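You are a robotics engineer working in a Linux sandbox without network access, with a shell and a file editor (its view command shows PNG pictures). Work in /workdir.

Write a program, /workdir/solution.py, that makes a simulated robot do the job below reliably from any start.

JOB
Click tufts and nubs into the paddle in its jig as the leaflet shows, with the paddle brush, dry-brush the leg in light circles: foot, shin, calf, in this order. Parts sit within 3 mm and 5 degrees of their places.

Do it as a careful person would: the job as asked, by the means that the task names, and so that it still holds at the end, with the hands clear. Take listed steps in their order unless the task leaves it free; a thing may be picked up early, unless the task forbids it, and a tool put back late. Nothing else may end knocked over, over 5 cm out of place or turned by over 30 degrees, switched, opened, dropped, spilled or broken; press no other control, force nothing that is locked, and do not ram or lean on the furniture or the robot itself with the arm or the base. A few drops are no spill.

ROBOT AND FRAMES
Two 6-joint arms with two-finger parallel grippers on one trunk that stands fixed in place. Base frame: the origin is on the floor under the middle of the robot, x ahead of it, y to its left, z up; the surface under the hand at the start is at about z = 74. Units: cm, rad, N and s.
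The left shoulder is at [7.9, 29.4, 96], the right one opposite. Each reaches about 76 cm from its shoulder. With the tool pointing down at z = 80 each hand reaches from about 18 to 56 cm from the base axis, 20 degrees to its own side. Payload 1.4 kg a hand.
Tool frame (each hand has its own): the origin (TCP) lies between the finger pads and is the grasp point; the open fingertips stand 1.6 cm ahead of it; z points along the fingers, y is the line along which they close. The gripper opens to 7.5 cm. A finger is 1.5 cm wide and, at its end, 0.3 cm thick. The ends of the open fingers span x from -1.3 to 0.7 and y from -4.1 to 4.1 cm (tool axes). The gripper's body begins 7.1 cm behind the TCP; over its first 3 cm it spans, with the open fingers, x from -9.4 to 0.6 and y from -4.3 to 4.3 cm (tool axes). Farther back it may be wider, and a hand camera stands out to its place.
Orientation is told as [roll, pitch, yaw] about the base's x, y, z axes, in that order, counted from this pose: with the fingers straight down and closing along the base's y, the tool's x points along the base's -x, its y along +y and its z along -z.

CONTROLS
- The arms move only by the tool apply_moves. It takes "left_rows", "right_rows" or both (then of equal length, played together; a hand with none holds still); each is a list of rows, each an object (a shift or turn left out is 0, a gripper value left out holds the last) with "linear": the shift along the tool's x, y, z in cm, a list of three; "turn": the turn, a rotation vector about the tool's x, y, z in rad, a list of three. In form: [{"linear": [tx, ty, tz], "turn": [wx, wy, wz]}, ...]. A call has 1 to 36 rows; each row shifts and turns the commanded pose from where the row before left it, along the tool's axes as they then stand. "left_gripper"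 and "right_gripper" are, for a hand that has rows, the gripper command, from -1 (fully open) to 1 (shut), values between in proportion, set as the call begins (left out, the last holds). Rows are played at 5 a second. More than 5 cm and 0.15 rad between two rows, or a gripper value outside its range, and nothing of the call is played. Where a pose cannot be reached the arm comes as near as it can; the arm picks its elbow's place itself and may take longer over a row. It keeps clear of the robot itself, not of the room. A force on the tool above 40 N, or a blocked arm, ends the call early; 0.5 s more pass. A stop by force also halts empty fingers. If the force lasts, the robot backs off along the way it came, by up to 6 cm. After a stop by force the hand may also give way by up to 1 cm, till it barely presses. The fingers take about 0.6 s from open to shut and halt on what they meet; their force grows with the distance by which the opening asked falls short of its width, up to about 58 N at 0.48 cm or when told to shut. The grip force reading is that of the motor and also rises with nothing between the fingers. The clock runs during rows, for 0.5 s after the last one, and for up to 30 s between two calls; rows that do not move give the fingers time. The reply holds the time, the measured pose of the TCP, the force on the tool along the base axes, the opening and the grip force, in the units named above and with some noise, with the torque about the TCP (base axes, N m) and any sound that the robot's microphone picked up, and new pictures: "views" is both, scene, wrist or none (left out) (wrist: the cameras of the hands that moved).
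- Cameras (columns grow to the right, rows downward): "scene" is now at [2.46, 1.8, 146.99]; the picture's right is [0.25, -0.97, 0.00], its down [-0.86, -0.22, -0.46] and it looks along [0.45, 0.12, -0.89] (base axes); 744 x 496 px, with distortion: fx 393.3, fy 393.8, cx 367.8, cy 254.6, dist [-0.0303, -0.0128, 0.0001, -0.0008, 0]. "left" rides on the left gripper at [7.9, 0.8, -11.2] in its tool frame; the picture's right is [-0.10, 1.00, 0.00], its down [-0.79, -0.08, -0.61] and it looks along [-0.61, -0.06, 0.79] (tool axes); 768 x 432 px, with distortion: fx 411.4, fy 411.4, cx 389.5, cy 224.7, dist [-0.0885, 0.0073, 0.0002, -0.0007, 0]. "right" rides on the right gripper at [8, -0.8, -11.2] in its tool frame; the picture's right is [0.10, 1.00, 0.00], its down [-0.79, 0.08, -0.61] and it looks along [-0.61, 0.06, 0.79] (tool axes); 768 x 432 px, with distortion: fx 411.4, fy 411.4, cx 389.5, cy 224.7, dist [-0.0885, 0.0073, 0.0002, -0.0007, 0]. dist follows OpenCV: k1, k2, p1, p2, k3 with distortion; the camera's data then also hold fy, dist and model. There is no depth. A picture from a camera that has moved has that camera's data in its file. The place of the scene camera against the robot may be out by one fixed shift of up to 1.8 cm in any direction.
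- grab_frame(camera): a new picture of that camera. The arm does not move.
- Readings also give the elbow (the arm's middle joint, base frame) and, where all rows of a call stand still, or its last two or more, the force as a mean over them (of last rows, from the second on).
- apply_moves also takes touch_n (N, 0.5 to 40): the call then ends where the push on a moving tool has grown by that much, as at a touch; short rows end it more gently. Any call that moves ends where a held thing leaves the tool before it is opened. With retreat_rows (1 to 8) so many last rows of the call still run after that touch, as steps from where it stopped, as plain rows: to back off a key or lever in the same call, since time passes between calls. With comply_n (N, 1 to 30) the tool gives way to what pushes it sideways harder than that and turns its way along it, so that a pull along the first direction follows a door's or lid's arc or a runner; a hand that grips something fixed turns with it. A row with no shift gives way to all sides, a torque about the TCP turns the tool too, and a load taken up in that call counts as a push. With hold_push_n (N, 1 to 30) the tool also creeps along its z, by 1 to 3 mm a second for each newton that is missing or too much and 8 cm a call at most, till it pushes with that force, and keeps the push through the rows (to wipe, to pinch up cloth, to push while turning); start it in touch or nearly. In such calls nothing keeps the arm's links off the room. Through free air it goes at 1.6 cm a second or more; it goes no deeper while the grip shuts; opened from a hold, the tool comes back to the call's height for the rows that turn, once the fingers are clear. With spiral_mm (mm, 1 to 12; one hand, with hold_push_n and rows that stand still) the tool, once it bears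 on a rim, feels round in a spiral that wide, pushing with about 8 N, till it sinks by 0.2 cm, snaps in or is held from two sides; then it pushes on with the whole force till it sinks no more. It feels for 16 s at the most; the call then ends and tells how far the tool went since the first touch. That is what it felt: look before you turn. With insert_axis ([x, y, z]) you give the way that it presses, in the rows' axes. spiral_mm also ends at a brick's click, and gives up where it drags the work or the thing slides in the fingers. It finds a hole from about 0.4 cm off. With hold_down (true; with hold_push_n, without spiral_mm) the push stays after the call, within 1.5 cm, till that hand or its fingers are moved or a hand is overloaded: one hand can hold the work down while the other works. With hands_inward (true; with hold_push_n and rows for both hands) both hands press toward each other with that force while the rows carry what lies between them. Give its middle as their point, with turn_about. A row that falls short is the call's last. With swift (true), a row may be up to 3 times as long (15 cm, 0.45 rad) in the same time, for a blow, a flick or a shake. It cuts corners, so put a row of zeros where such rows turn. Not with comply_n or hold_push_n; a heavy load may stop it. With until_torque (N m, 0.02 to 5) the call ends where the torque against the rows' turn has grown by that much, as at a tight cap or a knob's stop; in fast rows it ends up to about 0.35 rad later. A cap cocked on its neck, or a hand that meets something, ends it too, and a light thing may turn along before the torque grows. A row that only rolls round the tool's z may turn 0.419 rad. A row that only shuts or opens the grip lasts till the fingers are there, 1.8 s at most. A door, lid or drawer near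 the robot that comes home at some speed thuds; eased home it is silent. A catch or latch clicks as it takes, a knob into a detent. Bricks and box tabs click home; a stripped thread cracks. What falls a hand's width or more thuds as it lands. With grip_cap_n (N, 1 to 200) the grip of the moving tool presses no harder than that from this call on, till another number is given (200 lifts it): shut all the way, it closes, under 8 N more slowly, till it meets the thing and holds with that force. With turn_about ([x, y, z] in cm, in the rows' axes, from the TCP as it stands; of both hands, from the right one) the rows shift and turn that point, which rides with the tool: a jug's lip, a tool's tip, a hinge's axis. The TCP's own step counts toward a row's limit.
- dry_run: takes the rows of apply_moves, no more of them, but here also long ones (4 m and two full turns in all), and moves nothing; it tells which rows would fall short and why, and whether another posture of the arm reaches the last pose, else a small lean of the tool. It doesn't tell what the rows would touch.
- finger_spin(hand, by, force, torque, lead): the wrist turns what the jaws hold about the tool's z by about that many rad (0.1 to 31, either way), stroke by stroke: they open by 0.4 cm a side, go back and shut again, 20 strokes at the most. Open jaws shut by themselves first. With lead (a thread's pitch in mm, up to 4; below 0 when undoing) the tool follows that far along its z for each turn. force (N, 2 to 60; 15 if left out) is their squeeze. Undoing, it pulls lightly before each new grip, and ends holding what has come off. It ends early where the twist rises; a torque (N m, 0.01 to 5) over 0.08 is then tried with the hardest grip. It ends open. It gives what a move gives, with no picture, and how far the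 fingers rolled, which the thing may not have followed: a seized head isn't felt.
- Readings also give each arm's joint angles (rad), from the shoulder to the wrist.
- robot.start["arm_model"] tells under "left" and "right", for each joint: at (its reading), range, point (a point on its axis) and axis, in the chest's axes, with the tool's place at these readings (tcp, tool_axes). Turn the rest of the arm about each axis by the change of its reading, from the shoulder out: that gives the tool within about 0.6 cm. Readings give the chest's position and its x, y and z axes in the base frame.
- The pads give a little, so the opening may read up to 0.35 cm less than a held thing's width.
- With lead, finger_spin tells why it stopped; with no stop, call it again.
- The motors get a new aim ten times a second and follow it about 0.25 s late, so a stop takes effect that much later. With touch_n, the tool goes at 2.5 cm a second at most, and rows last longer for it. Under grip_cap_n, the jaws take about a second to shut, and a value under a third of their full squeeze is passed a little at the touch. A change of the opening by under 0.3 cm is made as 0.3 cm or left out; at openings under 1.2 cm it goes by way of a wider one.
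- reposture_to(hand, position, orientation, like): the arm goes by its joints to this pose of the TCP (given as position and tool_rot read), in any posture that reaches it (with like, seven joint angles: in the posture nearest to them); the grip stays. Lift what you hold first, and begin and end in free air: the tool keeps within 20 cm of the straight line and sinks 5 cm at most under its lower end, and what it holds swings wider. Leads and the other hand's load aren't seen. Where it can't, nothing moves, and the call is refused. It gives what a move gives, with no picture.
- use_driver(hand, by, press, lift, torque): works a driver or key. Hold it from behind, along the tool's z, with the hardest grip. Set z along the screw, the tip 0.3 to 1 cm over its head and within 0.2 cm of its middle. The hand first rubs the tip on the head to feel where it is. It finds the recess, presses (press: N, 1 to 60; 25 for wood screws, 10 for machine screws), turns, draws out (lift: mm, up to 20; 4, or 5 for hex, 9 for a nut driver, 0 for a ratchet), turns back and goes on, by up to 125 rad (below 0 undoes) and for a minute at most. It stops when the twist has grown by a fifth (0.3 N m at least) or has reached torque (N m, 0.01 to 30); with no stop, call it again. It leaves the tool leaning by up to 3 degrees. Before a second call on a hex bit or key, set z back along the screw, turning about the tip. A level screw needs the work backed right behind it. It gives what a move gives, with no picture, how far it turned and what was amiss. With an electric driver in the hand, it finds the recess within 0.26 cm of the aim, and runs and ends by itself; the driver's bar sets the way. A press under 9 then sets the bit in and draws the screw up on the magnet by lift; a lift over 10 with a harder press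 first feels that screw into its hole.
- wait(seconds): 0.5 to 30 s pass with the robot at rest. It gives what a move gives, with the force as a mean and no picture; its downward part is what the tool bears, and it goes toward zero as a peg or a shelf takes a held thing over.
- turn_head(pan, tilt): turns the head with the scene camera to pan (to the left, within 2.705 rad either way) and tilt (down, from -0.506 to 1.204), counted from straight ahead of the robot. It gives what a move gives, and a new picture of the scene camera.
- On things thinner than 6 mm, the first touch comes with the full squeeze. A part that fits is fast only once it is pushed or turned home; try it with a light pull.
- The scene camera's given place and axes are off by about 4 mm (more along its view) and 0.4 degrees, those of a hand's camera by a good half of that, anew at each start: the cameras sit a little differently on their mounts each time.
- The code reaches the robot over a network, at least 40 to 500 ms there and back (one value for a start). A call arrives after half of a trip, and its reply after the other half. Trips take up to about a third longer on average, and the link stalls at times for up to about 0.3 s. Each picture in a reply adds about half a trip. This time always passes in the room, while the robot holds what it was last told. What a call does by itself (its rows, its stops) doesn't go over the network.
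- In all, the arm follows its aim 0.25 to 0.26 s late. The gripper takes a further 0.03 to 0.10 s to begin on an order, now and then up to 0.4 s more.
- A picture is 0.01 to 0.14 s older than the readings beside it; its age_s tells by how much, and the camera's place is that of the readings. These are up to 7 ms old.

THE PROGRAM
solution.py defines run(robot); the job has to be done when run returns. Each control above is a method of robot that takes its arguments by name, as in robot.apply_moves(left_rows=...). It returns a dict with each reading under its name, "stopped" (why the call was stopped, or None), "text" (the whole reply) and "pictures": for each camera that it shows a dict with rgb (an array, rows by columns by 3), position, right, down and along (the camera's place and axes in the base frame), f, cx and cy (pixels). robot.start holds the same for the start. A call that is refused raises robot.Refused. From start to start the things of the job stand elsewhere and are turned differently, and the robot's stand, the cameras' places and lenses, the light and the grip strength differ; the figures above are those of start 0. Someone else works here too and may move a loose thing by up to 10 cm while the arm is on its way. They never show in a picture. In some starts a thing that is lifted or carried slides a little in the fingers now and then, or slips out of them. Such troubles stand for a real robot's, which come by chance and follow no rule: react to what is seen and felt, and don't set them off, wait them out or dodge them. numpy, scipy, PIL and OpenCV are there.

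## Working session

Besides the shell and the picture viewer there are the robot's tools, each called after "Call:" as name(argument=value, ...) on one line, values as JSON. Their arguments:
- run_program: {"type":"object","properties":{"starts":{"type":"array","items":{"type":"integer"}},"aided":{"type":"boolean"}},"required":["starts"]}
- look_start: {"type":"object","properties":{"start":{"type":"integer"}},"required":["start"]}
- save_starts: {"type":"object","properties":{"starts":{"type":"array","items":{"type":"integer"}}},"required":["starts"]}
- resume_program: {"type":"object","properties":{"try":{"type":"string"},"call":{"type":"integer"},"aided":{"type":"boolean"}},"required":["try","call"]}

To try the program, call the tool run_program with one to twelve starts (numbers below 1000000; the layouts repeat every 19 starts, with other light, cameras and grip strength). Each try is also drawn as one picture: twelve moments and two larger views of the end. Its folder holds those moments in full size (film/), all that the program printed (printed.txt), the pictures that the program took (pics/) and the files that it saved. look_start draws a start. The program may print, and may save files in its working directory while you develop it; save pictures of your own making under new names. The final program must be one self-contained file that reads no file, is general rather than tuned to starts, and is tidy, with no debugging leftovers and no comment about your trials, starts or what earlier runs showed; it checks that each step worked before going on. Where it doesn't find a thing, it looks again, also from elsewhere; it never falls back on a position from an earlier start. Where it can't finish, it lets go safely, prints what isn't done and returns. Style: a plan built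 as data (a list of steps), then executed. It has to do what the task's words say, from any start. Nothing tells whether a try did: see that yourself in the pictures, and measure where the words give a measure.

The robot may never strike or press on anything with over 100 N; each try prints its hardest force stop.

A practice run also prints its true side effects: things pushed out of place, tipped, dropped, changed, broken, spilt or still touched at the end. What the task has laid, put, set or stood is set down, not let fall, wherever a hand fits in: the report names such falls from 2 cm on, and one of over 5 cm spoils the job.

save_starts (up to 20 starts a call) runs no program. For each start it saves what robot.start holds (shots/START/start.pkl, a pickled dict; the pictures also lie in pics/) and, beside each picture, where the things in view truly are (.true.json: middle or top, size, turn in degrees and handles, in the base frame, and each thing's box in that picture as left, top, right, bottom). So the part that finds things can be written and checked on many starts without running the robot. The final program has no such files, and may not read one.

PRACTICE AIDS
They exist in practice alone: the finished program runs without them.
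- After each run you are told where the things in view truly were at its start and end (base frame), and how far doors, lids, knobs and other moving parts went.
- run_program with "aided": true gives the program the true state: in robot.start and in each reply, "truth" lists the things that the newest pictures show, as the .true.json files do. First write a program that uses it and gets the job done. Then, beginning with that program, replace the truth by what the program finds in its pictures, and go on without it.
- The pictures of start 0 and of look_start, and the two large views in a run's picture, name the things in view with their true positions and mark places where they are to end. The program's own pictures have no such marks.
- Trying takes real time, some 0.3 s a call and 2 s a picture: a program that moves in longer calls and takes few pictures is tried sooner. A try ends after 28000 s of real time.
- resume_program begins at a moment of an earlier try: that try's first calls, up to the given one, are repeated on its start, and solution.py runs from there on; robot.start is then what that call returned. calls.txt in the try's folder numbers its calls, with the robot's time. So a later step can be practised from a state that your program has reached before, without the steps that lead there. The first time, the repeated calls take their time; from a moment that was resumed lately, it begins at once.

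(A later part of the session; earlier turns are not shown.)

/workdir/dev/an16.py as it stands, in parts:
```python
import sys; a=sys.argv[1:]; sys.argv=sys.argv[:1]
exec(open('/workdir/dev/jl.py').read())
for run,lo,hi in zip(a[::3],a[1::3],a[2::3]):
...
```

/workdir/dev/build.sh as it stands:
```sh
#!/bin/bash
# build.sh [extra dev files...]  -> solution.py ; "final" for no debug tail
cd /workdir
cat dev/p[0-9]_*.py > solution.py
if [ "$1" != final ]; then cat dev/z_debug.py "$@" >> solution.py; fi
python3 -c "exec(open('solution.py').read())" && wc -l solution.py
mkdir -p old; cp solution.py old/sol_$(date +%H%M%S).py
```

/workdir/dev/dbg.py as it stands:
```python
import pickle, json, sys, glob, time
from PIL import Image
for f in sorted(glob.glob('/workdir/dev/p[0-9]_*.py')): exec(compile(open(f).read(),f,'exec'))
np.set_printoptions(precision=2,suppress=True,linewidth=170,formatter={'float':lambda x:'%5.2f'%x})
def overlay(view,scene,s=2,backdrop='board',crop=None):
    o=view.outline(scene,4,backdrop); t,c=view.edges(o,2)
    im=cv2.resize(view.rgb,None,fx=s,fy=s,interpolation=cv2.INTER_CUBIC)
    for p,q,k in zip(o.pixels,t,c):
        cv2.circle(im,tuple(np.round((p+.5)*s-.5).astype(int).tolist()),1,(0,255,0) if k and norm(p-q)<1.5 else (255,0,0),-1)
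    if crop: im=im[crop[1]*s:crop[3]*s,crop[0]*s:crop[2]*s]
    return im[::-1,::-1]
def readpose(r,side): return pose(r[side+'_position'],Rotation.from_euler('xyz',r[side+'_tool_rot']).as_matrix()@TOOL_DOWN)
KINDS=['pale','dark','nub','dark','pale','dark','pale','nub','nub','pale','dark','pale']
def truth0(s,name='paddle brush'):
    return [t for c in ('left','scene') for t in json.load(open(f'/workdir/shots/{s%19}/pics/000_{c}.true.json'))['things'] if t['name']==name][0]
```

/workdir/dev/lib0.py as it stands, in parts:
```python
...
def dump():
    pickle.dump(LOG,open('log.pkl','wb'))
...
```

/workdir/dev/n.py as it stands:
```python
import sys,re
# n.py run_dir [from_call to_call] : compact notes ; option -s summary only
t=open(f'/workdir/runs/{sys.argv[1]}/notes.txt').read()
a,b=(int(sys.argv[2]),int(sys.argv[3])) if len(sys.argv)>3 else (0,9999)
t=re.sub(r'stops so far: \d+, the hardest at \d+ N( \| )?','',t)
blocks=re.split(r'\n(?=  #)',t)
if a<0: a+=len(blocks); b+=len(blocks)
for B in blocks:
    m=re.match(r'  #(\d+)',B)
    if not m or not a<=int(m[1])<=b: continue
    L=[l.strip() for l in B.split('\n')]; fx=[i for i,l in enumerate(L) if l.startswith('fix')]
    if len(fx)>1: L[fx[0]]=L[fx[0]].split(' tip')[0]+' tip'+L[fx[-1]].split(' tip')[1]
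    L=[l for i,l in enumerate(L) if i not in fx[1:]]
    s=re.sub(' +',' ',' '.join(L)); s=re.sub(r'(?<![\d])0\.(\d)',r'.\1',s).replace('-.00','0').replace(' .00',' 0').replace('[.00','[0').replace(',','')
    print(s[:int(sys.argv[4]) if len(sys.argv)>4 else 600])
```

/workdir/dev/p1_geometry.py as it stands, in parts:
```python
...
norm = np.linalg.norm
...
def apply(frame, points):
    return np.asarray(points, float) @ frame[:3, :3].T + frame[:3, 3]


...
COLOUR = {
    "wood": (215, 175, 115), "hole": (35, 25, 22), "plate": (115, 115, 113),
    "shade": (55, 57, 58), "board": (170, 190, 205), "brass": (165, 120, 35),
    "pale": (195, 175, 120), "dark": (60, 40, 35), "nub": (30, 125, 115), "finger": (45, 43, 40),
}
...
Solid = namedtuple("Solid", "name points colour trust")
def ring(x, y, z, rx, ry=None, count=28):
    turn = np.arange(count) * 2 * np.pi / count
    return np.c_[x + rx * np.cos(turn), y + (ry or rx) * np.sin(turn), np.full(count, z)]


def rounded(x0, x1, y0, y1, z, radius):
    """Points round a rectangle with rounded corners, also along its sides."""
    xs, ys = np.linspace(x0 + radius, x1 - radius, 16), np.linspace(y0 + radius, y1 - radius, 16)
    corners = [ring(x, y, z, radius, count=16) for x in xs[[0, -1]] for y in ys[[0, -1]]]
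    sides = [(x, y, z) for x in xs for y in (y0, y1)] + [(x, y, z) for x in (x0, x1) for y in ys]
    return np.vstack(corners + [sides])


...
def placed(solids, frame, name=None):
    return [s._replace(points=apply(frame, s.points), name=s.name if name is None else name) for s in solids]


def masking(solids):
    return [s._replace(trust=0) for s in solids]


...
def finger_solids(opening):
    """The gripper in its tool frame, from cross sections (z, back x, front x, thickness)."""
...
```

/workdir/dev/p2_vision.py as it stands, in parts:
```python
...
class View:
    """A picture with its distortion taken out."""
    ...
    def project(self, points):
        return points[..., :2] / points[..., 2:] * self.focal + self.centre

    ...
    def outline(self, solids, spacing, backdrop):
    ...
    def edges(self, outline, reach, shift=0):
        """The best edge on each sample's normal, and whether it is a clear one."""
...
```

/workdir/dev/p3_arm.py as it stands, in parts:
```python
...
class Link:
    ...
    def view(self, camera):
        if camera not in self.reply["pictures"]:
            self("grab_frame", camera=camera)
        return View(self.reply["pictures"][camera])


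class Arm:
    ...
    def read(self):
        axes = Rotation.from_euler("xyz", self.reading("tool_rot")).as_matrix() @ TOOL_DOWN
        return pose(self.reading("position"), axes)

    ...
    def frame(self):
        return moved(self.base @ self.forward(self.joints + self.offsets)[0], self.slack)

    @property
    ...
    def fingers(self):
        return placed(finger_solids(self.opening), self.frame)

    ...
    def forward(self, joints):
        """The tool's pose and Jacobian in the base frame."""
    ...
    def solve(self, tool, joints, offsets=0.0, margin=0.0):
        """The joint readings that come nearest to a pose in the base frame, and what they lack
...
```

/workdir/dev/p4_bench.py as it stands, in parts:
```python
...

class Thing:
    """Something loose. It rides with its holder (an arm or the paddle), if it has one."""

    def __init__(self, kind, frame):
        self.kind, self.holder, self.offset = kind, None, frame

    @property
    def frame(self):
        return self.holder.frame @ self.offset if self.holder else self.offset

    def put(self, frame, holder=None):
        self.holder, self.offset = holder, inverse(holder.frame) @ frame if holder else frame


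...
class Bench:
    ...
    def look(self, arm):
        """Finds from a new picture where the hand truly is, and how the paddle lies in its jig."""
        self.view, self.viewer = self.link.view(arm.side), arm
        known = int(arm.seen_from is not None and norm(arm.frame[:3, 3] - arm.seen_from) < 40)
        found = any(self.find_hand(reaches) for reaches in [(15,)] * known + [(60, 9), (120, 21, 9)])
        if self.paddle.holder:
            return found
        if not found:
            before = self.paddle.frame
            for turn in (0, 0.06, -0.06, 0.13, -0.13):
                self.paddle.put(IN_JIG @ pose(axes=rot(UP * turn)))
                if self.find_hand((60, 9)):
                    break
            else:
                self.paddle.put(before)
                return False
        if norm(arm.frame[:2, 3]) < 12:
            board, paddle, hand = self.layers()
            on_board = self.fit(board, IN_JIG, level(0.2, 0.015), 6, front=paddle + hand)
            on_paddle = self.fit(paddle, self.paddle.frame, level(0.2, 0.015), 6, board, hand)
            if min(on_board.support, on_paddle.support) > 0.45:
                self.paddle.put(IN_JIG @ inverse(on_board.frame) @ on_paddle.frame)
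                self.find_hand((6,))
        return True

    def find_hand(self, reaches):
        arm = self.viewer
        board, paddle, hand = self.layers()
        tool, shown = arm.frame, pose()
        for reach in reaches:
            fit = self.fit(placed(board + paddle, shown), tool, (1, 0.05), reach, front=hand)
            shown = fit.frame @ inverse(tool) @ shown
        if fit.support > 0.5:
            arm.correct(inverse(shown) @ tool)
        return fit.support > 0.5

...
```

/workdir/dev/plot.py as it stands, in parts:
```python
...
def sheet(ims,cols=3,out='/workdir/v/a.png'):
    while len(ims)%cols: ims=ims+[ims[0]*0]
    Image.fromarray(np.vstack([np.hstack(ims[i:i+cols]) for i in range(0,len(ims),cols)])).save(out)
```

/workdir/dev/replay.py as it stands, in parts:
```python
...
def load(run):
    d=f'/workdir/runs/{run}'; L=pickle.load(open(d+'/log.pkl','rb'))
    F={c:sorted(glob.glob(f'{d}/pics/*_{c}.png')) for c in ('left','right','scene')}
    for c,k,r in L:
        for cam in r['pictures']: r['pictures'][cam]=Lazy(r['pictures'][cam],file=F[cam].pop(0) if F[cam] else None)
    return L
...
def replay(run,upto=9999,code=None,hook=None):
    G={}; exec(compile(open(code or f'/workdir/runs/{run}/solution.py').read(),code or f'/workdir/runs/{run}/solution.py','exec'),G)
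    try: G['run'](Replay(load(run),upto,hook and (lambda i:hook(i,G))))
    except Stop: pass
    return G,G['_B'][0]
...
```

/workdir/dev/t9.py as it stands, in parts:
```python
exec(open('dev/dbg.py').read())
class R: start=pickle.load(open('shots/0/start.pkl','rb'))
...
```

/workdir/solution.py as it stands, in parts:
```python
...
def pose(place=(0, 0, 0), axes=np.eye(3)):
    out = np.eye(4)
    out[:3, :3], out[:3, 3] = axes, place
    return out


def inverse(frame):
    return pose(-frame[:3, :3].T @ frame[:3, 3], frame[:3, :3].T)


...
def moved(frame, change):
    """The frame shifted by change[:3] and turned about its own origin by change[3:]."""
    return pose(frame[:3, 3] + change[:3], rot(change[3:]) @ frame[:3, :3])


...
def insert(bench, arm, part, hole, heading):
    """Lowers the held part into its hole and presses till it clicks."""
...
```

```bash
cd /workdir; python3 dev/n.py 010_start0 19 63 250;  python3 dev/n.py 010_start15 4 9 200; python3 dev/replay.py 2 0.8 full 010_start15:6,7
```

```text
#19 p17 t52.9 L17 open 7.49 F[1.3 .6 .4]
#20 p18 t54.6 turn_head == flip
#21 p19 t57.5 L9 open 7.49 F[-2.9 .9 -.4] fix [.13 -.07 .02] [-.38 .06 -.08] tip [-12.34 .04 83.12] sup .9
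#22 p20 t59.4 L4 open 5.00 F[.4 -.2 3.0] fix [.14 .14 .01] [-.01 .03 .20] tip [-12.24 .14 78.67] sup .88 miss [.15 -.14 -2.64]
#23 p21 t61.6 L5 open 5.00 F[.5 1.5 1.4] fix [.03 -.04 -.03] [-.06 .03 -.05] tip [-11.97 -.03 76.16] sup .86 miss [-.12 .03 -.13]
#24 p22 t63.8 L2 open 2.34 F[-4.0 3.2 3.7] fix [-.02 .02 .01] [-.04 0 .02] tip [-11.97 -.03 76.13] sup .83 TRUTH [39.3 15.3 77.4] -90.0 0 mine [38.73 14.95 77.27]
#25 p23 t66.0 L6 open 2.34 F[.5 .2 -2.8] fix [-.04 -.01 -.07] [.06 .08 .02] tip [-12.06 -.11 80.70] sup .87 True True .87 TRUTH [39.1 15.2 82.0] -90.0 0 mine [38.48 14.86 81.93]
#26 p25 t70.5 L17 open 2.34 F[-3.3 .2 -.6] True .83 TRUTH [45.7 19.3 91.3] -35.0 21 mine [45.10 18.84 91.33]
#27 p27 t77.5 R28 open 7.49 F[-1.0 -1.0 .9]
#28 p29 t80.1 R7 open 7.49 F[3.3 1.4 -1.1] True .55 [.19 .17 .15 0 -.03 0] TRUTH [45.7 19.3 91.2] -35.0 21 mine [45.36 19.04 91.72] miss [2.90 3.64 -.63]
#29 p31 t82.4 R5 open 7.49 F[-2.2 -2.8 1.2] True .62 miss [.54 .22 -.10]
#30 p32 t82.4 grab_frame
#31 p33 t85.0 R2 open 1.50 F[-1.1 -1.5 1.4] False .5 TRUTH [45.7 19.3 91.2] -35.0 22 mine [45.61 19.40 91.44]
#32 p33 t86.4 L1 open 6.02 F[-.7 -.4 -.2]
#33 p35 t88.3 L5 open 6.02 F[.4 .3 -2.5] True .95 TRUTH [45.7 19.3 91.1] -34.0 23 mine [45.41 18.94 90.90]
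#34 p37 t95.8 R31 open 1.50 F[-.5 -.2 1.7] TRUTH [45.4 18.5 89.4] 147.0 156 mine [44.97 18.53 90.00]
#35 p38 t97.8 L4 open 6.02 F[-5.3 -.6 -1.4] True .79 [.17 -.36 -.69 -.03 .02 .02] miss [.47 -2.15 -4.34]
#36 p39 t99.9 L5 open 6.02 F[.6 1.1 1.9] True .91 miss [-.14 -.11 .19]
#37 p40 t101.4 L2 open 6.02 F[1.7 -.1 -.7] True .85 miss [-.03 .10 .12]
#38 p41 t103.2 L2 open 2.34 F[-1.0 .4 -.3] True .98 TRUTH [45.5 18.5 89.4] 147.0 156 mine [44.88 17.98 89.70]
#39 p41 t105.0 R1 open 7.49 F[-.6 -.7 .6]
#40 p43 t106.8 R5 open 7.49 F[3.3 1.4 -.7]
#41 p44 t106.8 grab_frame True 1.0 TRUTH [45.4 18.5 89.4] 147.0 156 mine [44.88 18.02 89.77]
#42 p46 t111.7 L15 open 2.34 F[2.4 1.5 .2] False .39 TRUTH [31.9 44.0 84.5] 91.0 179 mine [31.39 43.88 84.98]
#43 p46 t115.8 L14 open 2.34 F[-5.0 -.5 -2.1]
#44 p48 t118.0 R7 open 7.49 F[-.9 -1.6 2.4] True .72 [1.48 .18 -.08 .01 .02 .05] TRUTH [45.8 19.3 90.8] 145.0 159 mine [46.25 19.46 90.99] miss [4.12 3.46 -1.17]
#45 p50 t120.6 R6 open 7.49 F[-1.6 -2.4 1.4] True .8 miss [-.85 1.05 -.61]
#46 p51 t120.6 grab_frame
#47 p52 t123.3 R2 open 1.50 F[-1.7 -2.6 .4] True .78 TRUTH [45.8 19.3 90.8] 145.0 158 mine [46.03 20.08 90.73]
#48 p52 t124.8 L1 open 6.05 F[1.1 -.2 .7]
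#49 p54 t126.6 L5 open 6.05 F[.7 .0 -.8] True .9 TRUTH [45.7 19.2 90.2] 145.0 157 mine [45.41 18.85 90.04]
#50 p56 t134.1 R31 open 1.50 F[-2.0 -.7 .6] TRUTH [45.5 18.2 89.0] -33.0 26 mine [45.38 18.43 90.08]
#51 p57 t136.2 L4 open 6.05 F[3.8 -.1 .8] True .95 [-.07 -.72 -1.05 -.03 .04 0] miss [.14 -2.52 -4.49]
#52 p58 t138.4 L6 open 6.05 F[1.0 .6 2.2] True .92 miss [-.01 -.10 .03]
#53 p59 t139.9 L2 open 6.05 F[-3.3 .7 -.3] True .9 miss [-.03 -.02 .04]
#54 p60 t141.9 L2 open 2.34 F[-1.4 2.2 .2] True .95 TRUTH [45.6 18.1 89.0] -33.0 26 mine [45.00 17.49 89.08]
#55 p60 t143.6 R1 open 7.49 F[-2.2 -.5 .0]
#56 p62 t145.5 R5 open 7.49 F[.1 .8 -2.4]
#57 p63 t145.5 grab_frame True .85 TRUTH [45.6 18.1 89.0] -33.0 26 mine [44.91 17.44 89.19]
#58 p64 t150.9 L18 open 2.34 F[.1 1.0 .3] fix [0 -.06 .08] [-.01 -.11 .06] tip [-11.98 -.28 80.05] sup .86 True True .88 TRUTH [39.4 15.1 81.5] -89.0 1 mine [38.77 14.74 81.39] miss [-.07 .14 -2.15]
#59 p65 t153.0 L5 open 2.34 F[-.1 -.7 .8] fix [-.03 -.08 -.07] [-.07 .07 -.19] tip [-12.06 -.14 77.70] sup .87 True True .89 [-.04 -.02 1.80 -.01 0 0] TRUTH [39.3 15.2 79.1] -89.0 1 mine [38.67 14.89 79.07] miss [.04 .02 -.30]
#60 p66 t154.6 L2 open 2.34 F[1.0 -1.6 .4] fix [-.01 0 .03] [-.02 .06 -.04] tip [-12.01 -.05 77.39] sup .86 True True .89 [.04 .06 1.47 -.01 0 0] TRUTH [39.4 15.3 78.8] -89.0 1 mine [38.74 14.98 78.75] miss [-.04 -.06 -1.57]
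#61 p67 t156.5 L4 open 2.34 F[.1 .3 6.9] fix [.13 .10 -.01] [.04 -.17 .37] tip [-12.18 .01 75.99] sup .87 True True .91 [-.13 .14 -.02 -.01 .01 .01] TRUTH [39.2 15.4 77.4] -89.0 0 mine [38.56 15.04 77.34]
#62 p67 t158.9 L1 open 5.04 F[-.1 .0 .3]
#63 p69 t160.6 L4 open 5.04 F[.7 -.3 -2.3] TRUTH [39.2 15.4 77.4] -89.0 0 mine [38.70 14.94 77.31] 
#4 p4 t9.0 R13 open 7.51 F[-4.0 -4.1 -.7] fix [-.59 2.20 -.28] [-.85 -1.01 .92] tip [-7.57 -21.43 90.65] sup .93
#5 p5 t10.3 R3 open 7.51 F[.4 1.2 1.0] fix [.05 -.02 .02] [-.22 .01 -.01] tip [-7.13 -24.09 87.01] sup .93 == check the left hand against the board
#6 p5 t13.3 R11 open 7.51 F[-2.0 2.1 -2.2]
#7 p6 t16.5 L13 open 7.51 F[-4.0 2.4 -1.7] LOOK FAILED .12
#8 p7 t18.3 L2 open 7.51 F[-4.0 2.3 -1.9] LOOK FAILED .13 
```

View /workdir/runs/010_start0/film.png

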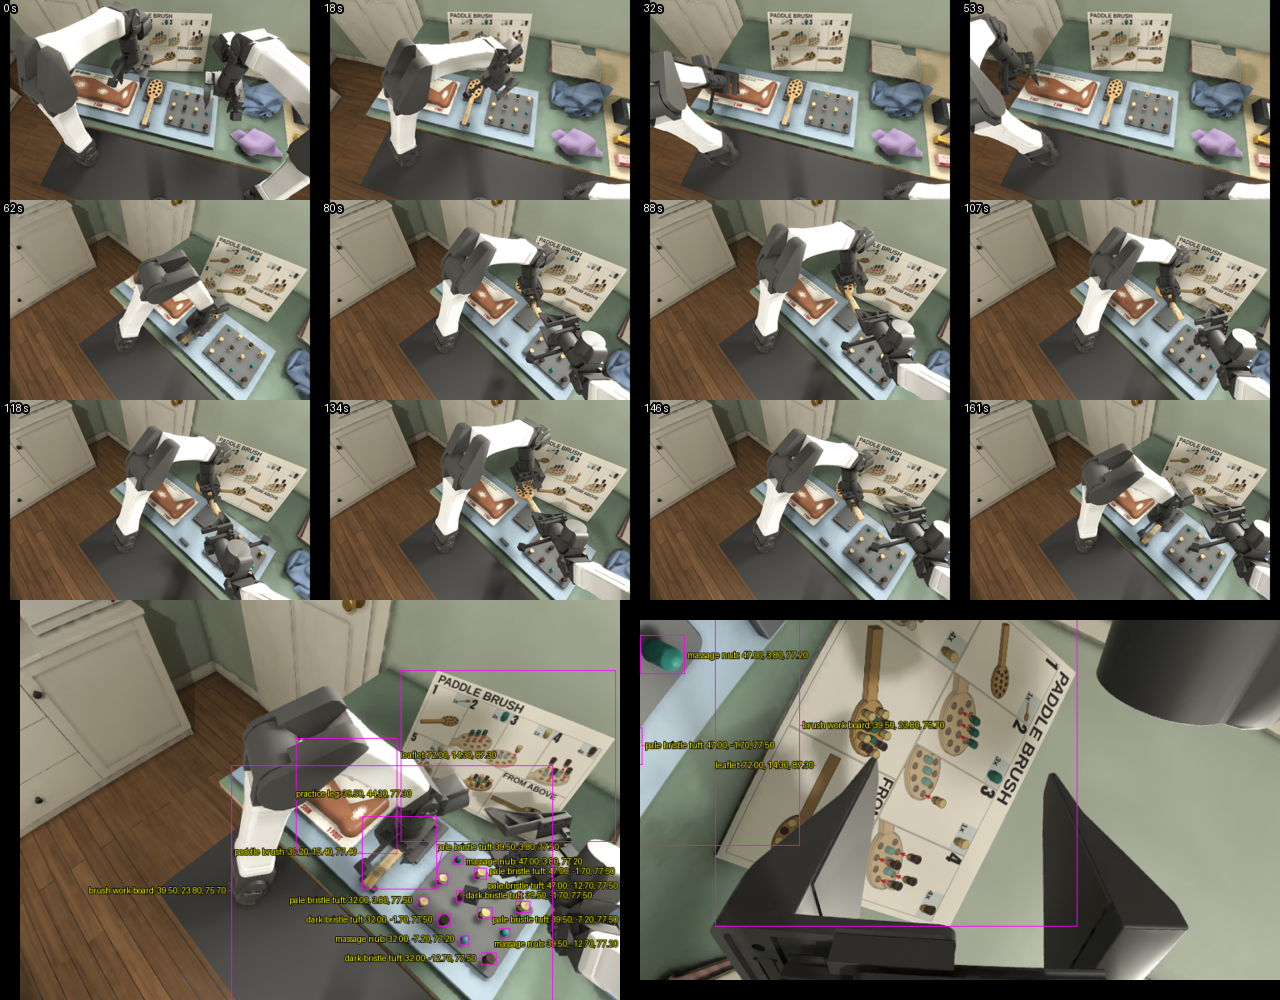

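View /workdir/v/a.png

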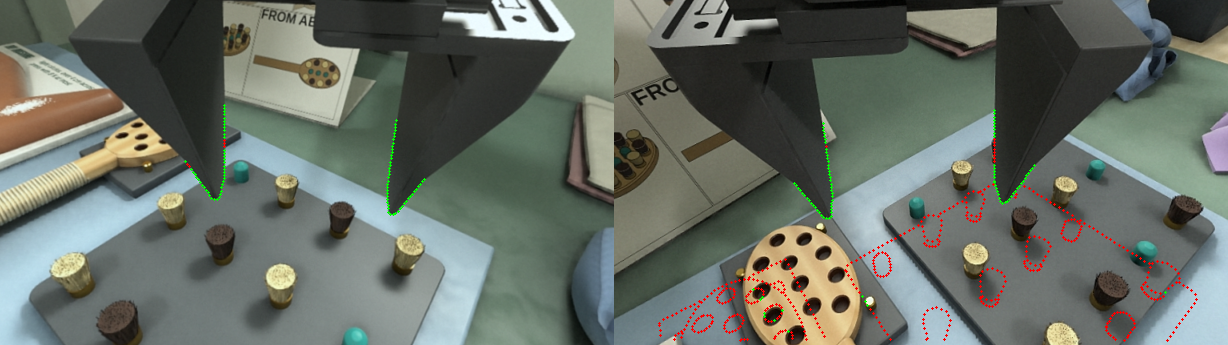

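```bash
cd /workdir
python3 - <<'E'
import sys; sys.path.insert(0,'dev'); from ed import *
sub('p3_arm.py','''        return moved(self.base @ self.forward(self.joints + self.offsets)[0], self.slack)
''','''        return self.bent((0, 0, 0))

    def bent(self, wrist):
        """The tool's pose if the wrist's joints are off by so much more."""
        return moved(self.base @ self.forward(self.joints + self.offsets + (0, 0, 0, *wrist))[0], self.slack)
''')
f='p4_bench.py'
sub(f,'''        found = any(self.find_hand(reaches) for reaches in [(15,)] * known + [(60, 9), (120, 21, 9)])
''','''        found = (any(self.find_hand(reaches) for reaches in [(15,)] * known + [(60, 9), (120, 21, 9)])
                 or any(self.find_hand((54, 12), wrist) for wrist in WRIST_BENDS * (not known)))
''')
sub(f,'def find_hand(self, reaches):','def find_hand(self, reaches, wrist=(0, 0, 0)):')
sub(f,'''        tool, shown = arm.frame, pose()
''','''        tool = arm.frame
        shown = tool @ inverse(arm.bent(wrist))
''')
sub(f,'''class Thing:''','''WRIST_BENDS = sorted(product((0, -0.11, 0.11), repeat=3), key=norm)[1:]


class Thing:''')
E
dev/build.sh dev/e6.py; python3 - <<'E'
import sys; sys.path.insert(0,'/workdir/dev'); from replay import *
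t=time.time(); G,b=replay('010_start15',7,code='/workdir/solution.py'); print(G['_OUT'][-3:],b.left.offsets*57.3,time.time()-t)
L=load('010_start0'); sheet([L[i][2]['pictures']['left']['rgb'][::-1,::-1] for i in (9,10,11,13,15,16,17,18)],2)
E
```

```text
1086 solution.py
['  #7 p6 t16.5  L13 open 7.51 F[-4.0, 2.4, -1.7] ', '      fix [-0.42 3.72 -1.24] [6.48 5.30 -0.57] tip [-7.29 -6.32 89.87] sup 0.96', '      fix [-0.02 0.01 0.00] [-0.02 -0.02 0.04] tip [-7.31 -6.31 89.87] sup 0.95'] [-0.60 0.48 0.32 6.96 2.54 -1.74] 2.141343593597412
```

View /workdir/v/a.png

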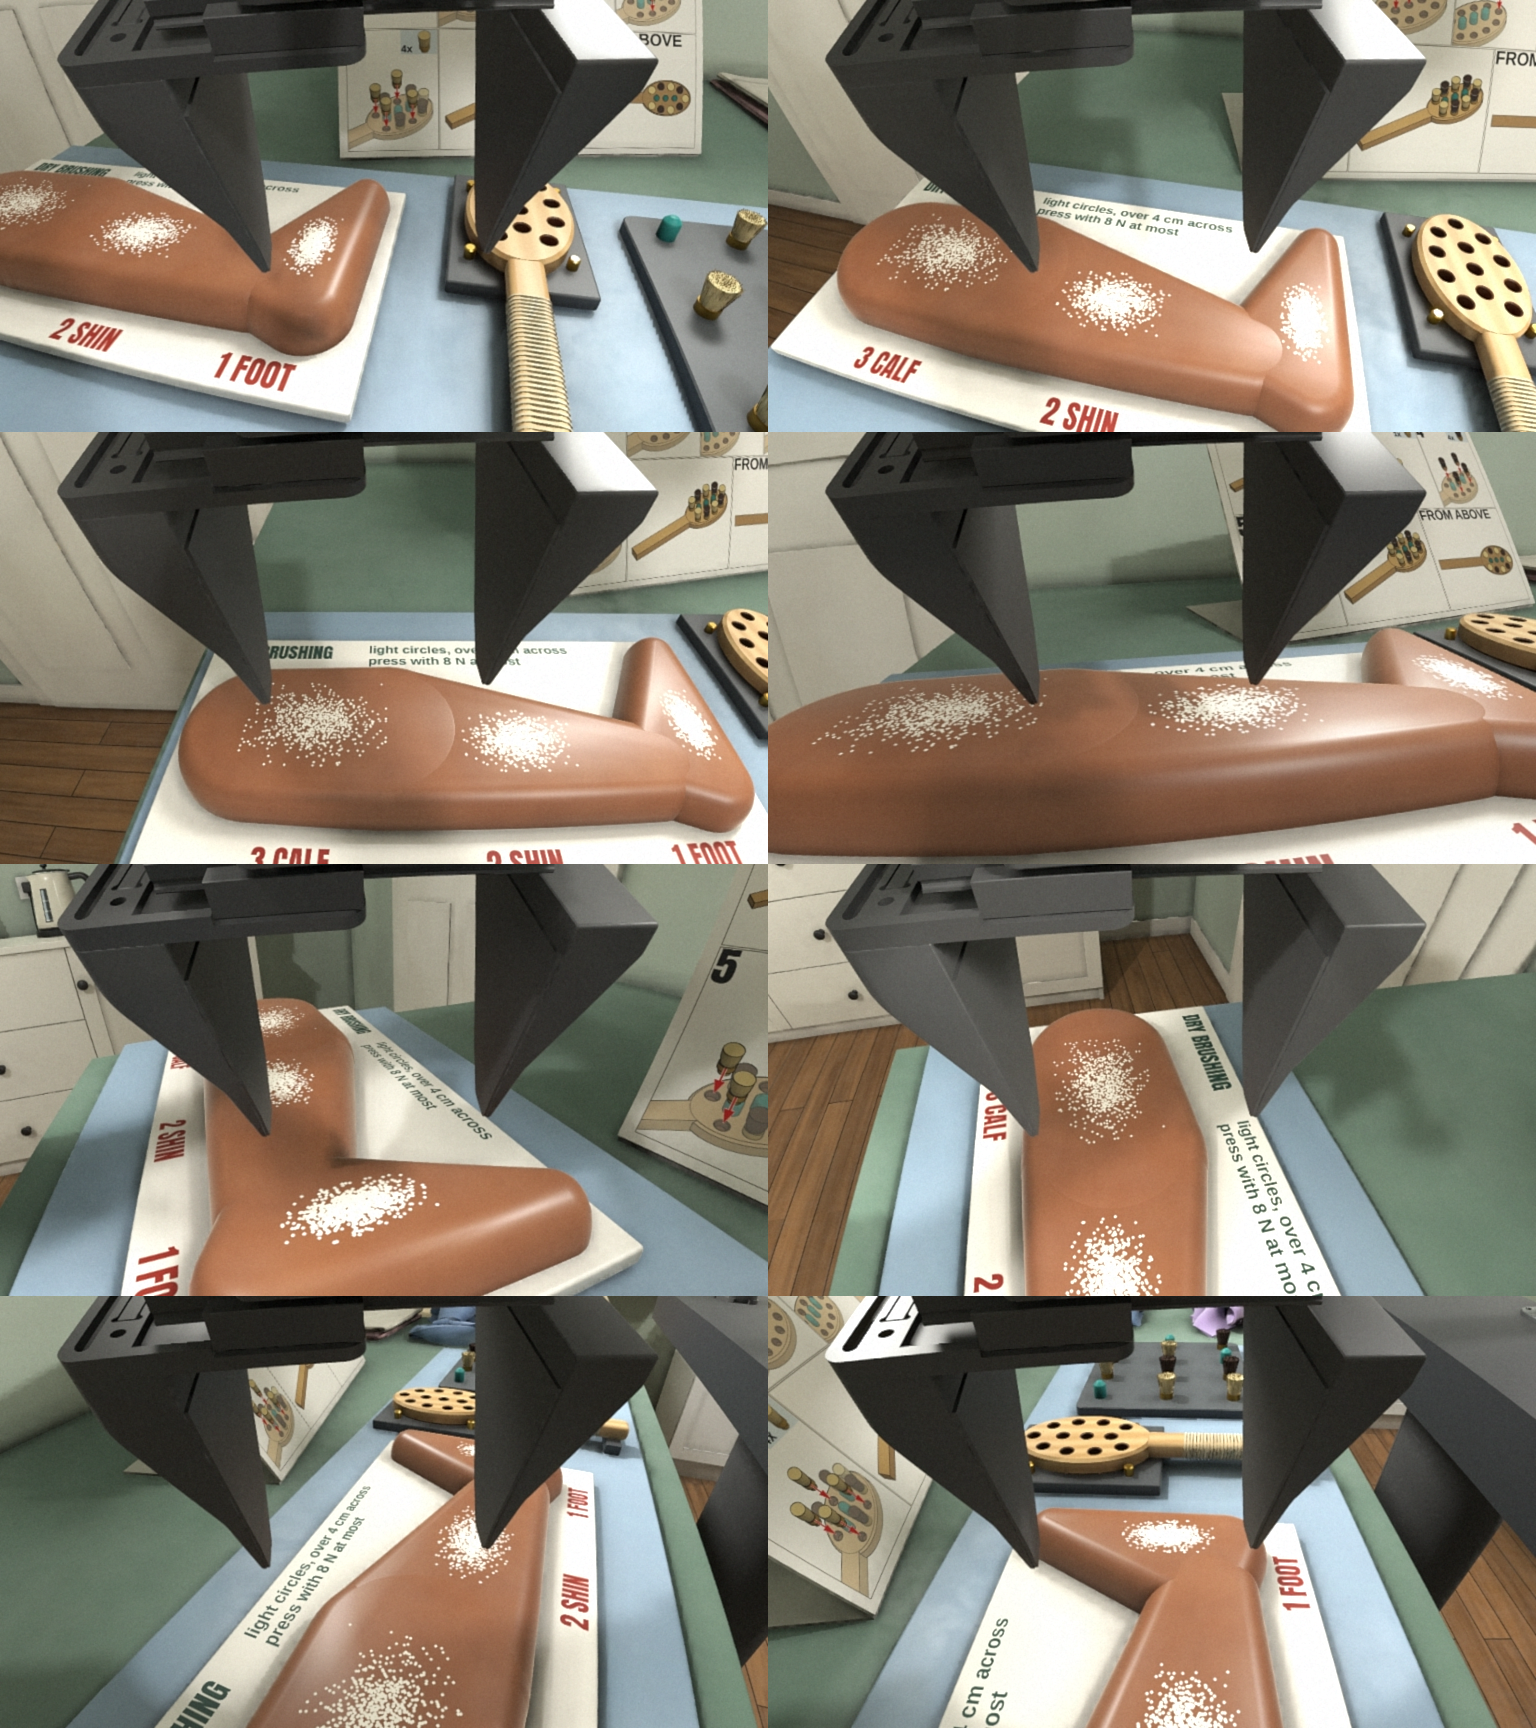

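```bash
cd /workdir; cat > dev/an17.py <<'E'
import sys; sys.path.insert(0,'/workdir/dev'); from replay import *
exec(open('dev/dbg.py').read())
V={}
def hook(i,G):
    b=G['_B'][0]
    if 9<=i<=18:
        ok=False
        if i in (9,10,11,17,18): b.view,b.viewer=b.link.view('left'),b.left; ok=b.find_hand((15,6))
        V[i]=(dict(b.link.reply['pictures']['left'],rgb=b.link.reply['pictures']['left']['rgb']),b.left.camera,b.left.fingers[0].points*0,b.left.frame); print(i,ok,G['_OUT'][-1][:90] if ok else '')
replay('010_start0',19,hook=hook); pickle.dump(V,open('dev/legviews.pkl','wb'))
V={i:(View(p),c) for i,(p,c,_,_) in V.items()}
def ortho(i,z,x0,x1,y0,y1,s):
    v,c=V[i]; g=np.stack(np.meshgrid(np.arange(x1,x0,-1/s),np.arange(y1,y0,-1/s),[z],indexing='ij'),-1)[:,:,0]
    return cv2.remap(v.rgb,v.project(apply(inverse(c),g)).astype(np.float32),None,cv2.INTER_LINEAR)
ims=[]
for i,z in ((10,79.1),(11,79.1),(11,76),(9,76)):
    im=ortho(i,z,-19,5,7,51,16)
    for y in range(10,51,5): cv2.line(im,((51-y)*16,0),((51-y)*16,999),(0,0,255),1); cv2.putText(im,str(y),((51-y)*16+2,12),0,.45,(255,0,0))
    for x in range(-15,5,5): cv2.line(im,(0,(5-x)*16),(999,(5-x)*16),(0,0,255),1); cv2.putText(im,str(x),(2,(5-x)*16-2),0,.45,(255,0,0))
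    ims.append(im)
sheet(ims,2)
E
python3 dev/an17.py
```

```text
9 True       fix [0.05 -0.10 -0.09] [-0.48 -0.53 -0.13] tip [-15.54 7.75 86.44] sup 0.86
10 True       fix [0.01 0.32 0.56] [-0.28 0.68 0.22] tip [-13.70 22.48 90.96] sup 0.93
11 True       fix [0.00 -0.10 -0.06] [-0.08 -0.28 0.33] tip [-13.67 34.50 90.81] sup 0.71
12 False 
13 False 
14 False 
15 False 
16 False 
17 True       fix [0.32 -0.08 -0.19] [0.18 -0.28 -0.41] tip [-6.50 35.95 86.71] sup 0.96
18 True       fix [-0.10 -0.09 -0.02] [0.28 0.07 -0.04] tip [-6.88 21.41 86.53] sup 0.96
```

View /workdir/v/a.png

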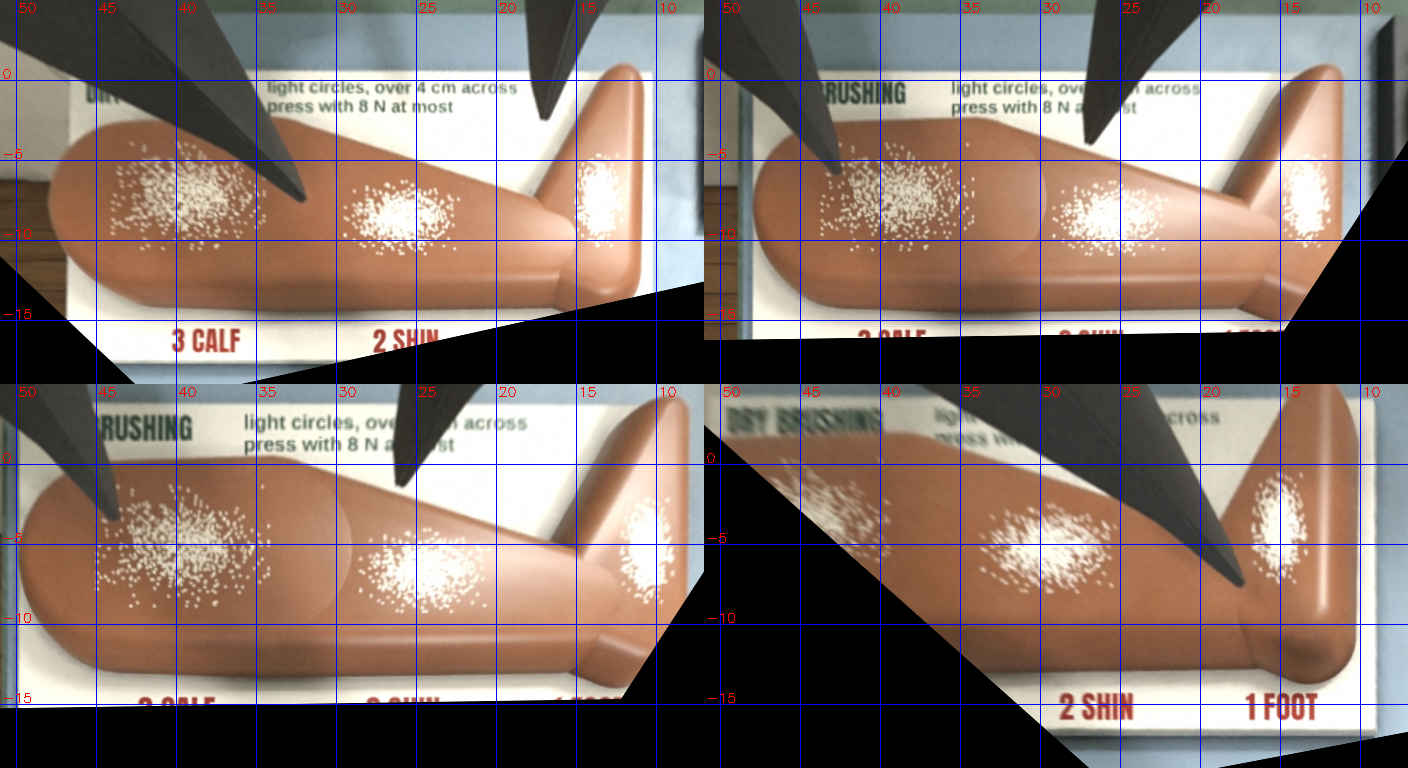

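```bash
cd /workdir; cat > dev/an18.py <<'E'
import sys; sys.path.insert(0,'/workdir/dev'); from replay import *
exec(open('dev/dbg.py').read()); from scipy.optimize import least_squares
V={i:(View(p),c,t) for i,(p,c,_,t) in pickle.load(open('dev/legviews.pkl','rb')).items()}
COLOUR.update(card=(235,230,215),skin=(165,100,65))
x0=np.array([76.2, 79.2,79.1,78.7, 0.8, -1.1,14,4.9, -0.8,5.5,5.5, -3.4,-12,2.6, -4.7,-15.8,2.5, 6.2,-17,1.5, -2.6,-13.5,2.8])
def slab(top,e,*cs): return np.vstack([ring(x,y,z,r-d,count=36) for x,y,r in cs for z,d in ((76.2,0),(top-e,0),(top-.3*e,.3*e),(top,e))])
def model(x):
    C=x[5:].reshape(-1,3)
    return placed([Solid('card',np.vstack([rounded(-10,10,-20,20,z,.1) for z in (75.4,x[0])]),'card',1),Solid('foot',slab(x[3],x[4],*C[3:]),'skin',1),Solid('shin',slab(x[2],x[4],*C[1:3]),'skin',1),Solid('calf',slab(x[1],x[4],*C[:2]),'skin',1)],pose((-6.9,29,0)))
ids=list(V); n=len(x0); X=np.r_[x0,np.zeros(6*len(ids))]
def cam(X,k): return moved(V[ids[k]][1],X[n+6*k:n+6*k+6])
def dist(v,P,T):
    P=P[P[:,2]>1.5]; px=v.project(P); h=px[cv2.convexHull(px.astype(np.float32),returnPoints=False)[:,0]]; s=np.roll(h,-1,0)-h; L=norm(s,axis=1); N=(s[:,::-1]*(1,-1)/(L[:,None]+1e-9))[L>.3]
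    return (T@N.T-np.sum(h[L>.3]*N,1)).max(1)
for reach in (14,8,4,3):
    obs=[]
    for k,i in enumerate(ids):
        v=V[i][0]; sc=placed(model(X[:n]),inverse(cam(X,k)))+masking(placed(finger_solids(7.5),inverse(V[i][1])@V[i][2])); o=v.outline(sc,8,'board'); t,c=v.edges(o,reach); obs.append([t[c&(o.owner==j)] for j in range(4)])
    def f(X):
        M=model(X[:n]); return np.hstack([dist(V[i][0],apply(inverse(cam(X,k)),M[j].points),obs[k][j]) for k,i in enumerate(ids) for j in range(4) if len(obs[k][j])]+[(X[:n]-x0)/np.r_[.3,.01,np.ones(n-2)*.3],(X[n:].reshape(-1,6)/np.repeat([.1,.003],3)).ravel()])
    r=least_squares(f,X,loss='soft_l1',max_nfev=6,diff_step=None); X=r.x; print(X[:n],np.median(abs(r.fun)))
print(X[n:].reshape(-1,6)[:,:3].T)
# flake heights
for name,c,h in (('foot',(-7.4,13.6),(3.3,1.8)),('shin',(-8.6,26),(2.8,4)),('calf',(-7.2,39.2),(3.6,5))):
    best=[]
    for z in np.arange(78.2,79.6,.05):
        g=np.stack(np.meshgrid(np.arange(-h[0],h[0],.06)+c[0],np.arange(-h[1],h[1],.06)+c[1],[z],indexing='ij'),-1)[:,:,0]; I=[]
        for i in dict(foot=(9,10,11,15,18),shin=(9,10,11),calf=(10,11,16))[name]:
            k=ids.index(i); a=cv2.remap(V[i][0].rgb[...,2].astype(np.float32),V[i][0].project(apply(inverse(cam(X,k)),g)).astype(np.float32),None,cv2.INTER_LINEAR); a=cv2.GaussianBlur(a,(0,0),1.5); I.append((a-a.mean())/a.std())
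        w=np.maximum(np.mean(I,0)+.5,0); best.append((np.mean(I,0).std(),z,(g[...,:2]*w[...,None]).sum((0,1))/w.sum()-(-6.9,29)))
    print(name,max(best,key=lambda b:b[0]))
sheet([overlay(V[i][0],placed(model(X[:n]),inverse(cam(X,ids.index(i)))),1) for i in (10,11,15,18)],2)
E
time python3 dev/an18.py
```

```text
[76.20 79.20 79.10 78.70  0.80 -1.10 14.00  4.90 -0.80  5.50  5.50 -3.40 -12.00  2.60 -4.70 -15.80  2.50  6.20 -17.00  1.50 -2.60 -13.50  2.80] 4.945241852281452
[76.20 79.20 79.10 78.70  0.80 -1.10 14.00  4.90 -0.80  5.50  5.50 -3.40 -12.00  2.60 -4.70 -15.80  2.50  6.20 -17.00  1.50 -2.60 -13.50  2.80] 4.1322527779043785
[76.20 79.20 79.10 78.70  0.80 -1.10 14.00  4.90 -0.80  5.50  5.51 -3.40 -12.00  2.60 -4.70 -15.80  2.50  6.20 -17.00  1.50 -2.60 -13.50  2.80] 1.824078098919685
[76.21 79.20 79.10 78.70  0.80 -1.10 14.00  4.90 -0.80  5.50  5.51 -3.40 -12.00  2.60 -4.70 -15.80  2.50  6.20 -17.00  1.50 -2.60 -13.50  2.80] 0.780871285883677
[[-0.00  0.00  0.00  0.00 -0.00 -0.00 -0.00  0.00  0.00 -0.00]
 [-0.00  0.00  0.00  0.00 -0.00 -0.00 -0.00  0.00 -0.00  0.00]
 [-0.00 -0.00 -0.00 -0.00  0.00 -0.00 -0.00 -0.00 -0.00 -0.00]]
foot (np.float32(0.8055951), np.float64(78.89999999999996), array([-0.67, -15.21]))
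shin (np.float32(0.9484946), np.float64(78.64999999999998), array([-1.50, -3.31]))
calf (np.float32(0.924805), np.float64(79.54999999999993), array([-0.92,  9.88]))
real	0m4.372s
user	0m4.910s
sys	0m0.098s
```

View /workdir/v/a.png

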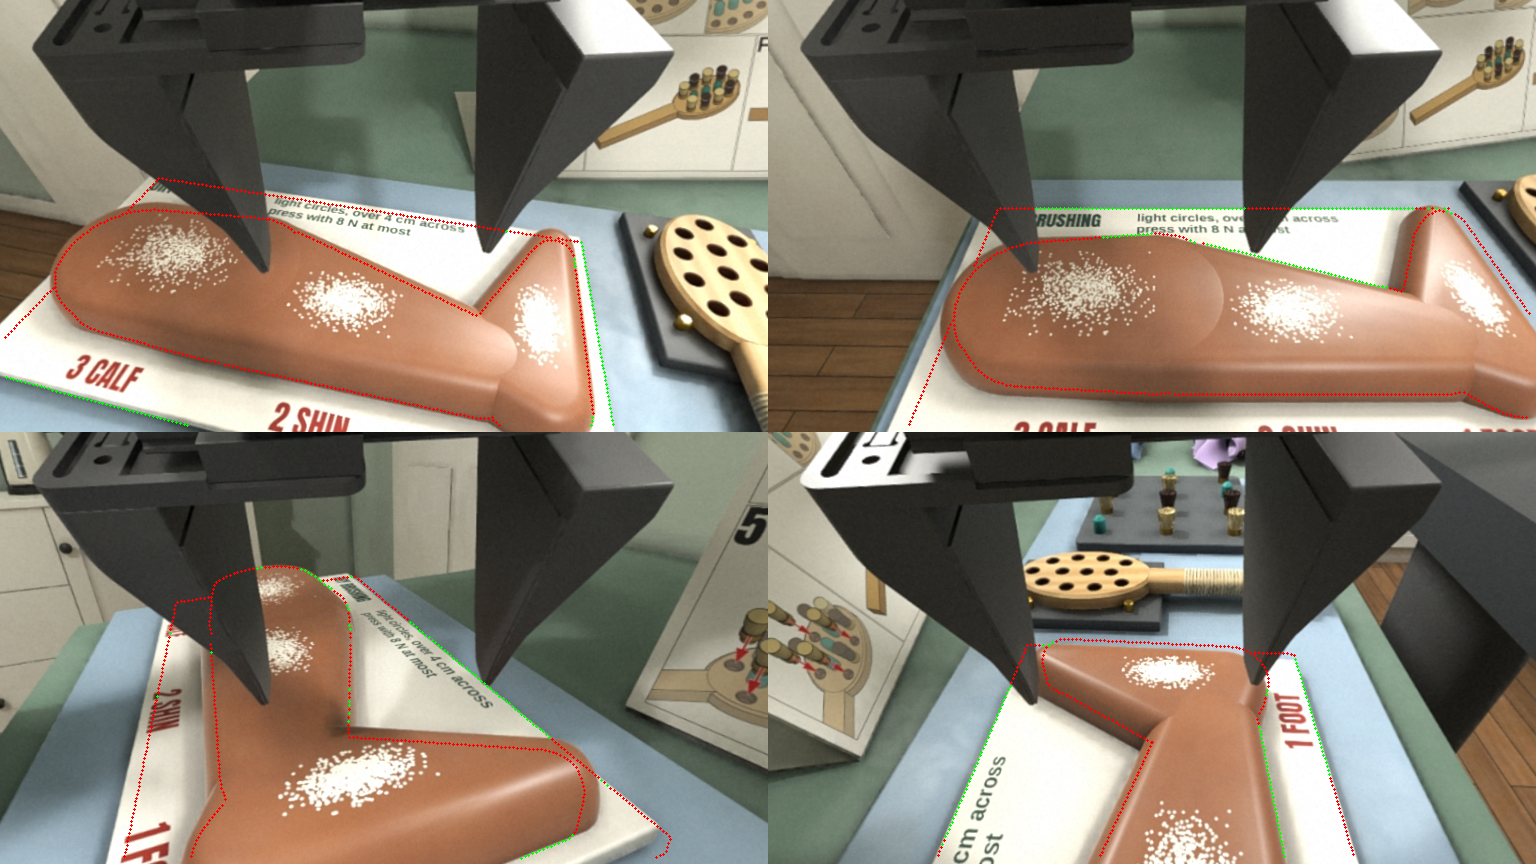

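```bash
cd /workdir; python3 - <<'E'
import sys; sys.path.insert(0,'dev'); from ed import *
sub('an18.py',"    r=least_squares(f,X,loss='soft_l1',max_nfev=6,diff_step=None); X=r.x; print(X[:n],np.median(abs(r.fun)))","""    h=np.r_[np.ones(n)*.02,np.tile(np.repeat([.02,.001],3),len(ids))]
    for it in range(3):
        r=f(X); J=np.array([(f(X+d)-f(X-d))/2 for d in np.diag(h)]).T; w=1/(1+(r/(reach/2))**2); X=X-h*np.linalg.solve(J.T*w@J,J.T*w@r)
    print(X[:n],np.median(abs(r)))""")
sub('an18.py','(14,8,4,3)','(16,12,8,4,3)')
sub('an18.py','),1) for i in','),.8) for i in')
E
time python3 dev/an18.py
```

```text
[76.38 79.23 79.21 78.94  1.86 -0.65 13.63  5.64 -0.60  5.16  5.96 -3.27 -12.90  2.97 -4.40 -16.03  2.87  7.06 -17.21  1.85 -2.80 -13.31  3.20] 0.4365977928538811
[76.32 79.22 79.21 79.14  2.12 -0.60 13.63  5.71 -0.56  5.19  6.01 -3.22 -12.66  3.08 -4.42 -16.05  2.83  7.12 -17.25  1.82 -2.85 -13.31  3.21] 0.2733107381001929
[76.32 79.21 79.21 79.16  2.15 -0.58 13.61  5.73 -0.55  5.24  6.02 -3.22 -12.69  3.08 -4.42 -16.05  2.83  7.13 -17.25  1.82 -2.86 -13.32  3.22] 0.26642159494511475
[76.31 79.20 79.19 79.14  2.15 -0.60 13.60  5.72 -0.56  5.21  6.02 -3.20 -12.60  3.10 -4.41 -16.04  2.84  7.11 -17.25  1.83 -2.85 -13.36  3.25] 0.23251552354923888
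[76.30 79.20 79.18 79.13  2.15 -0.60 13.58  5.72 -0.57  5.18  6.01 -3.21 -12.65  3.09 -4.41 -16.04  2.84  7.11 -17.25  1.83 -2.84 -13.40  3.28] 0.21534104861871128
[[-0.03  0.00  0.07 -0.06  0.20  0.15  0.01  0.02 -0.20 -0.06]
 [-0.02 -0.27 -0.13 -0.01 -0.17 -0.35 -0.34 -0.37 -0.15 -0.05]
 [ 0.03 -0.67 -0.64 -0.69 -0.93 -0.76 -0.56 -0.48 -0.27 -0.30]]
foot (np.float32(0.9159501), np.float64(78.94999999999996), array([-0.69, -15.62]))
shin (np.float32(0.9778319), np.float64(79.04999999999995), array([-1.85, -3.77]))
calf (np.float32(0.97991455), np.float64(78.99999999999996), array([-0.68,  9.57]))
real	0m14.792s
user	0m16.255s
sys	0m0.147s
```

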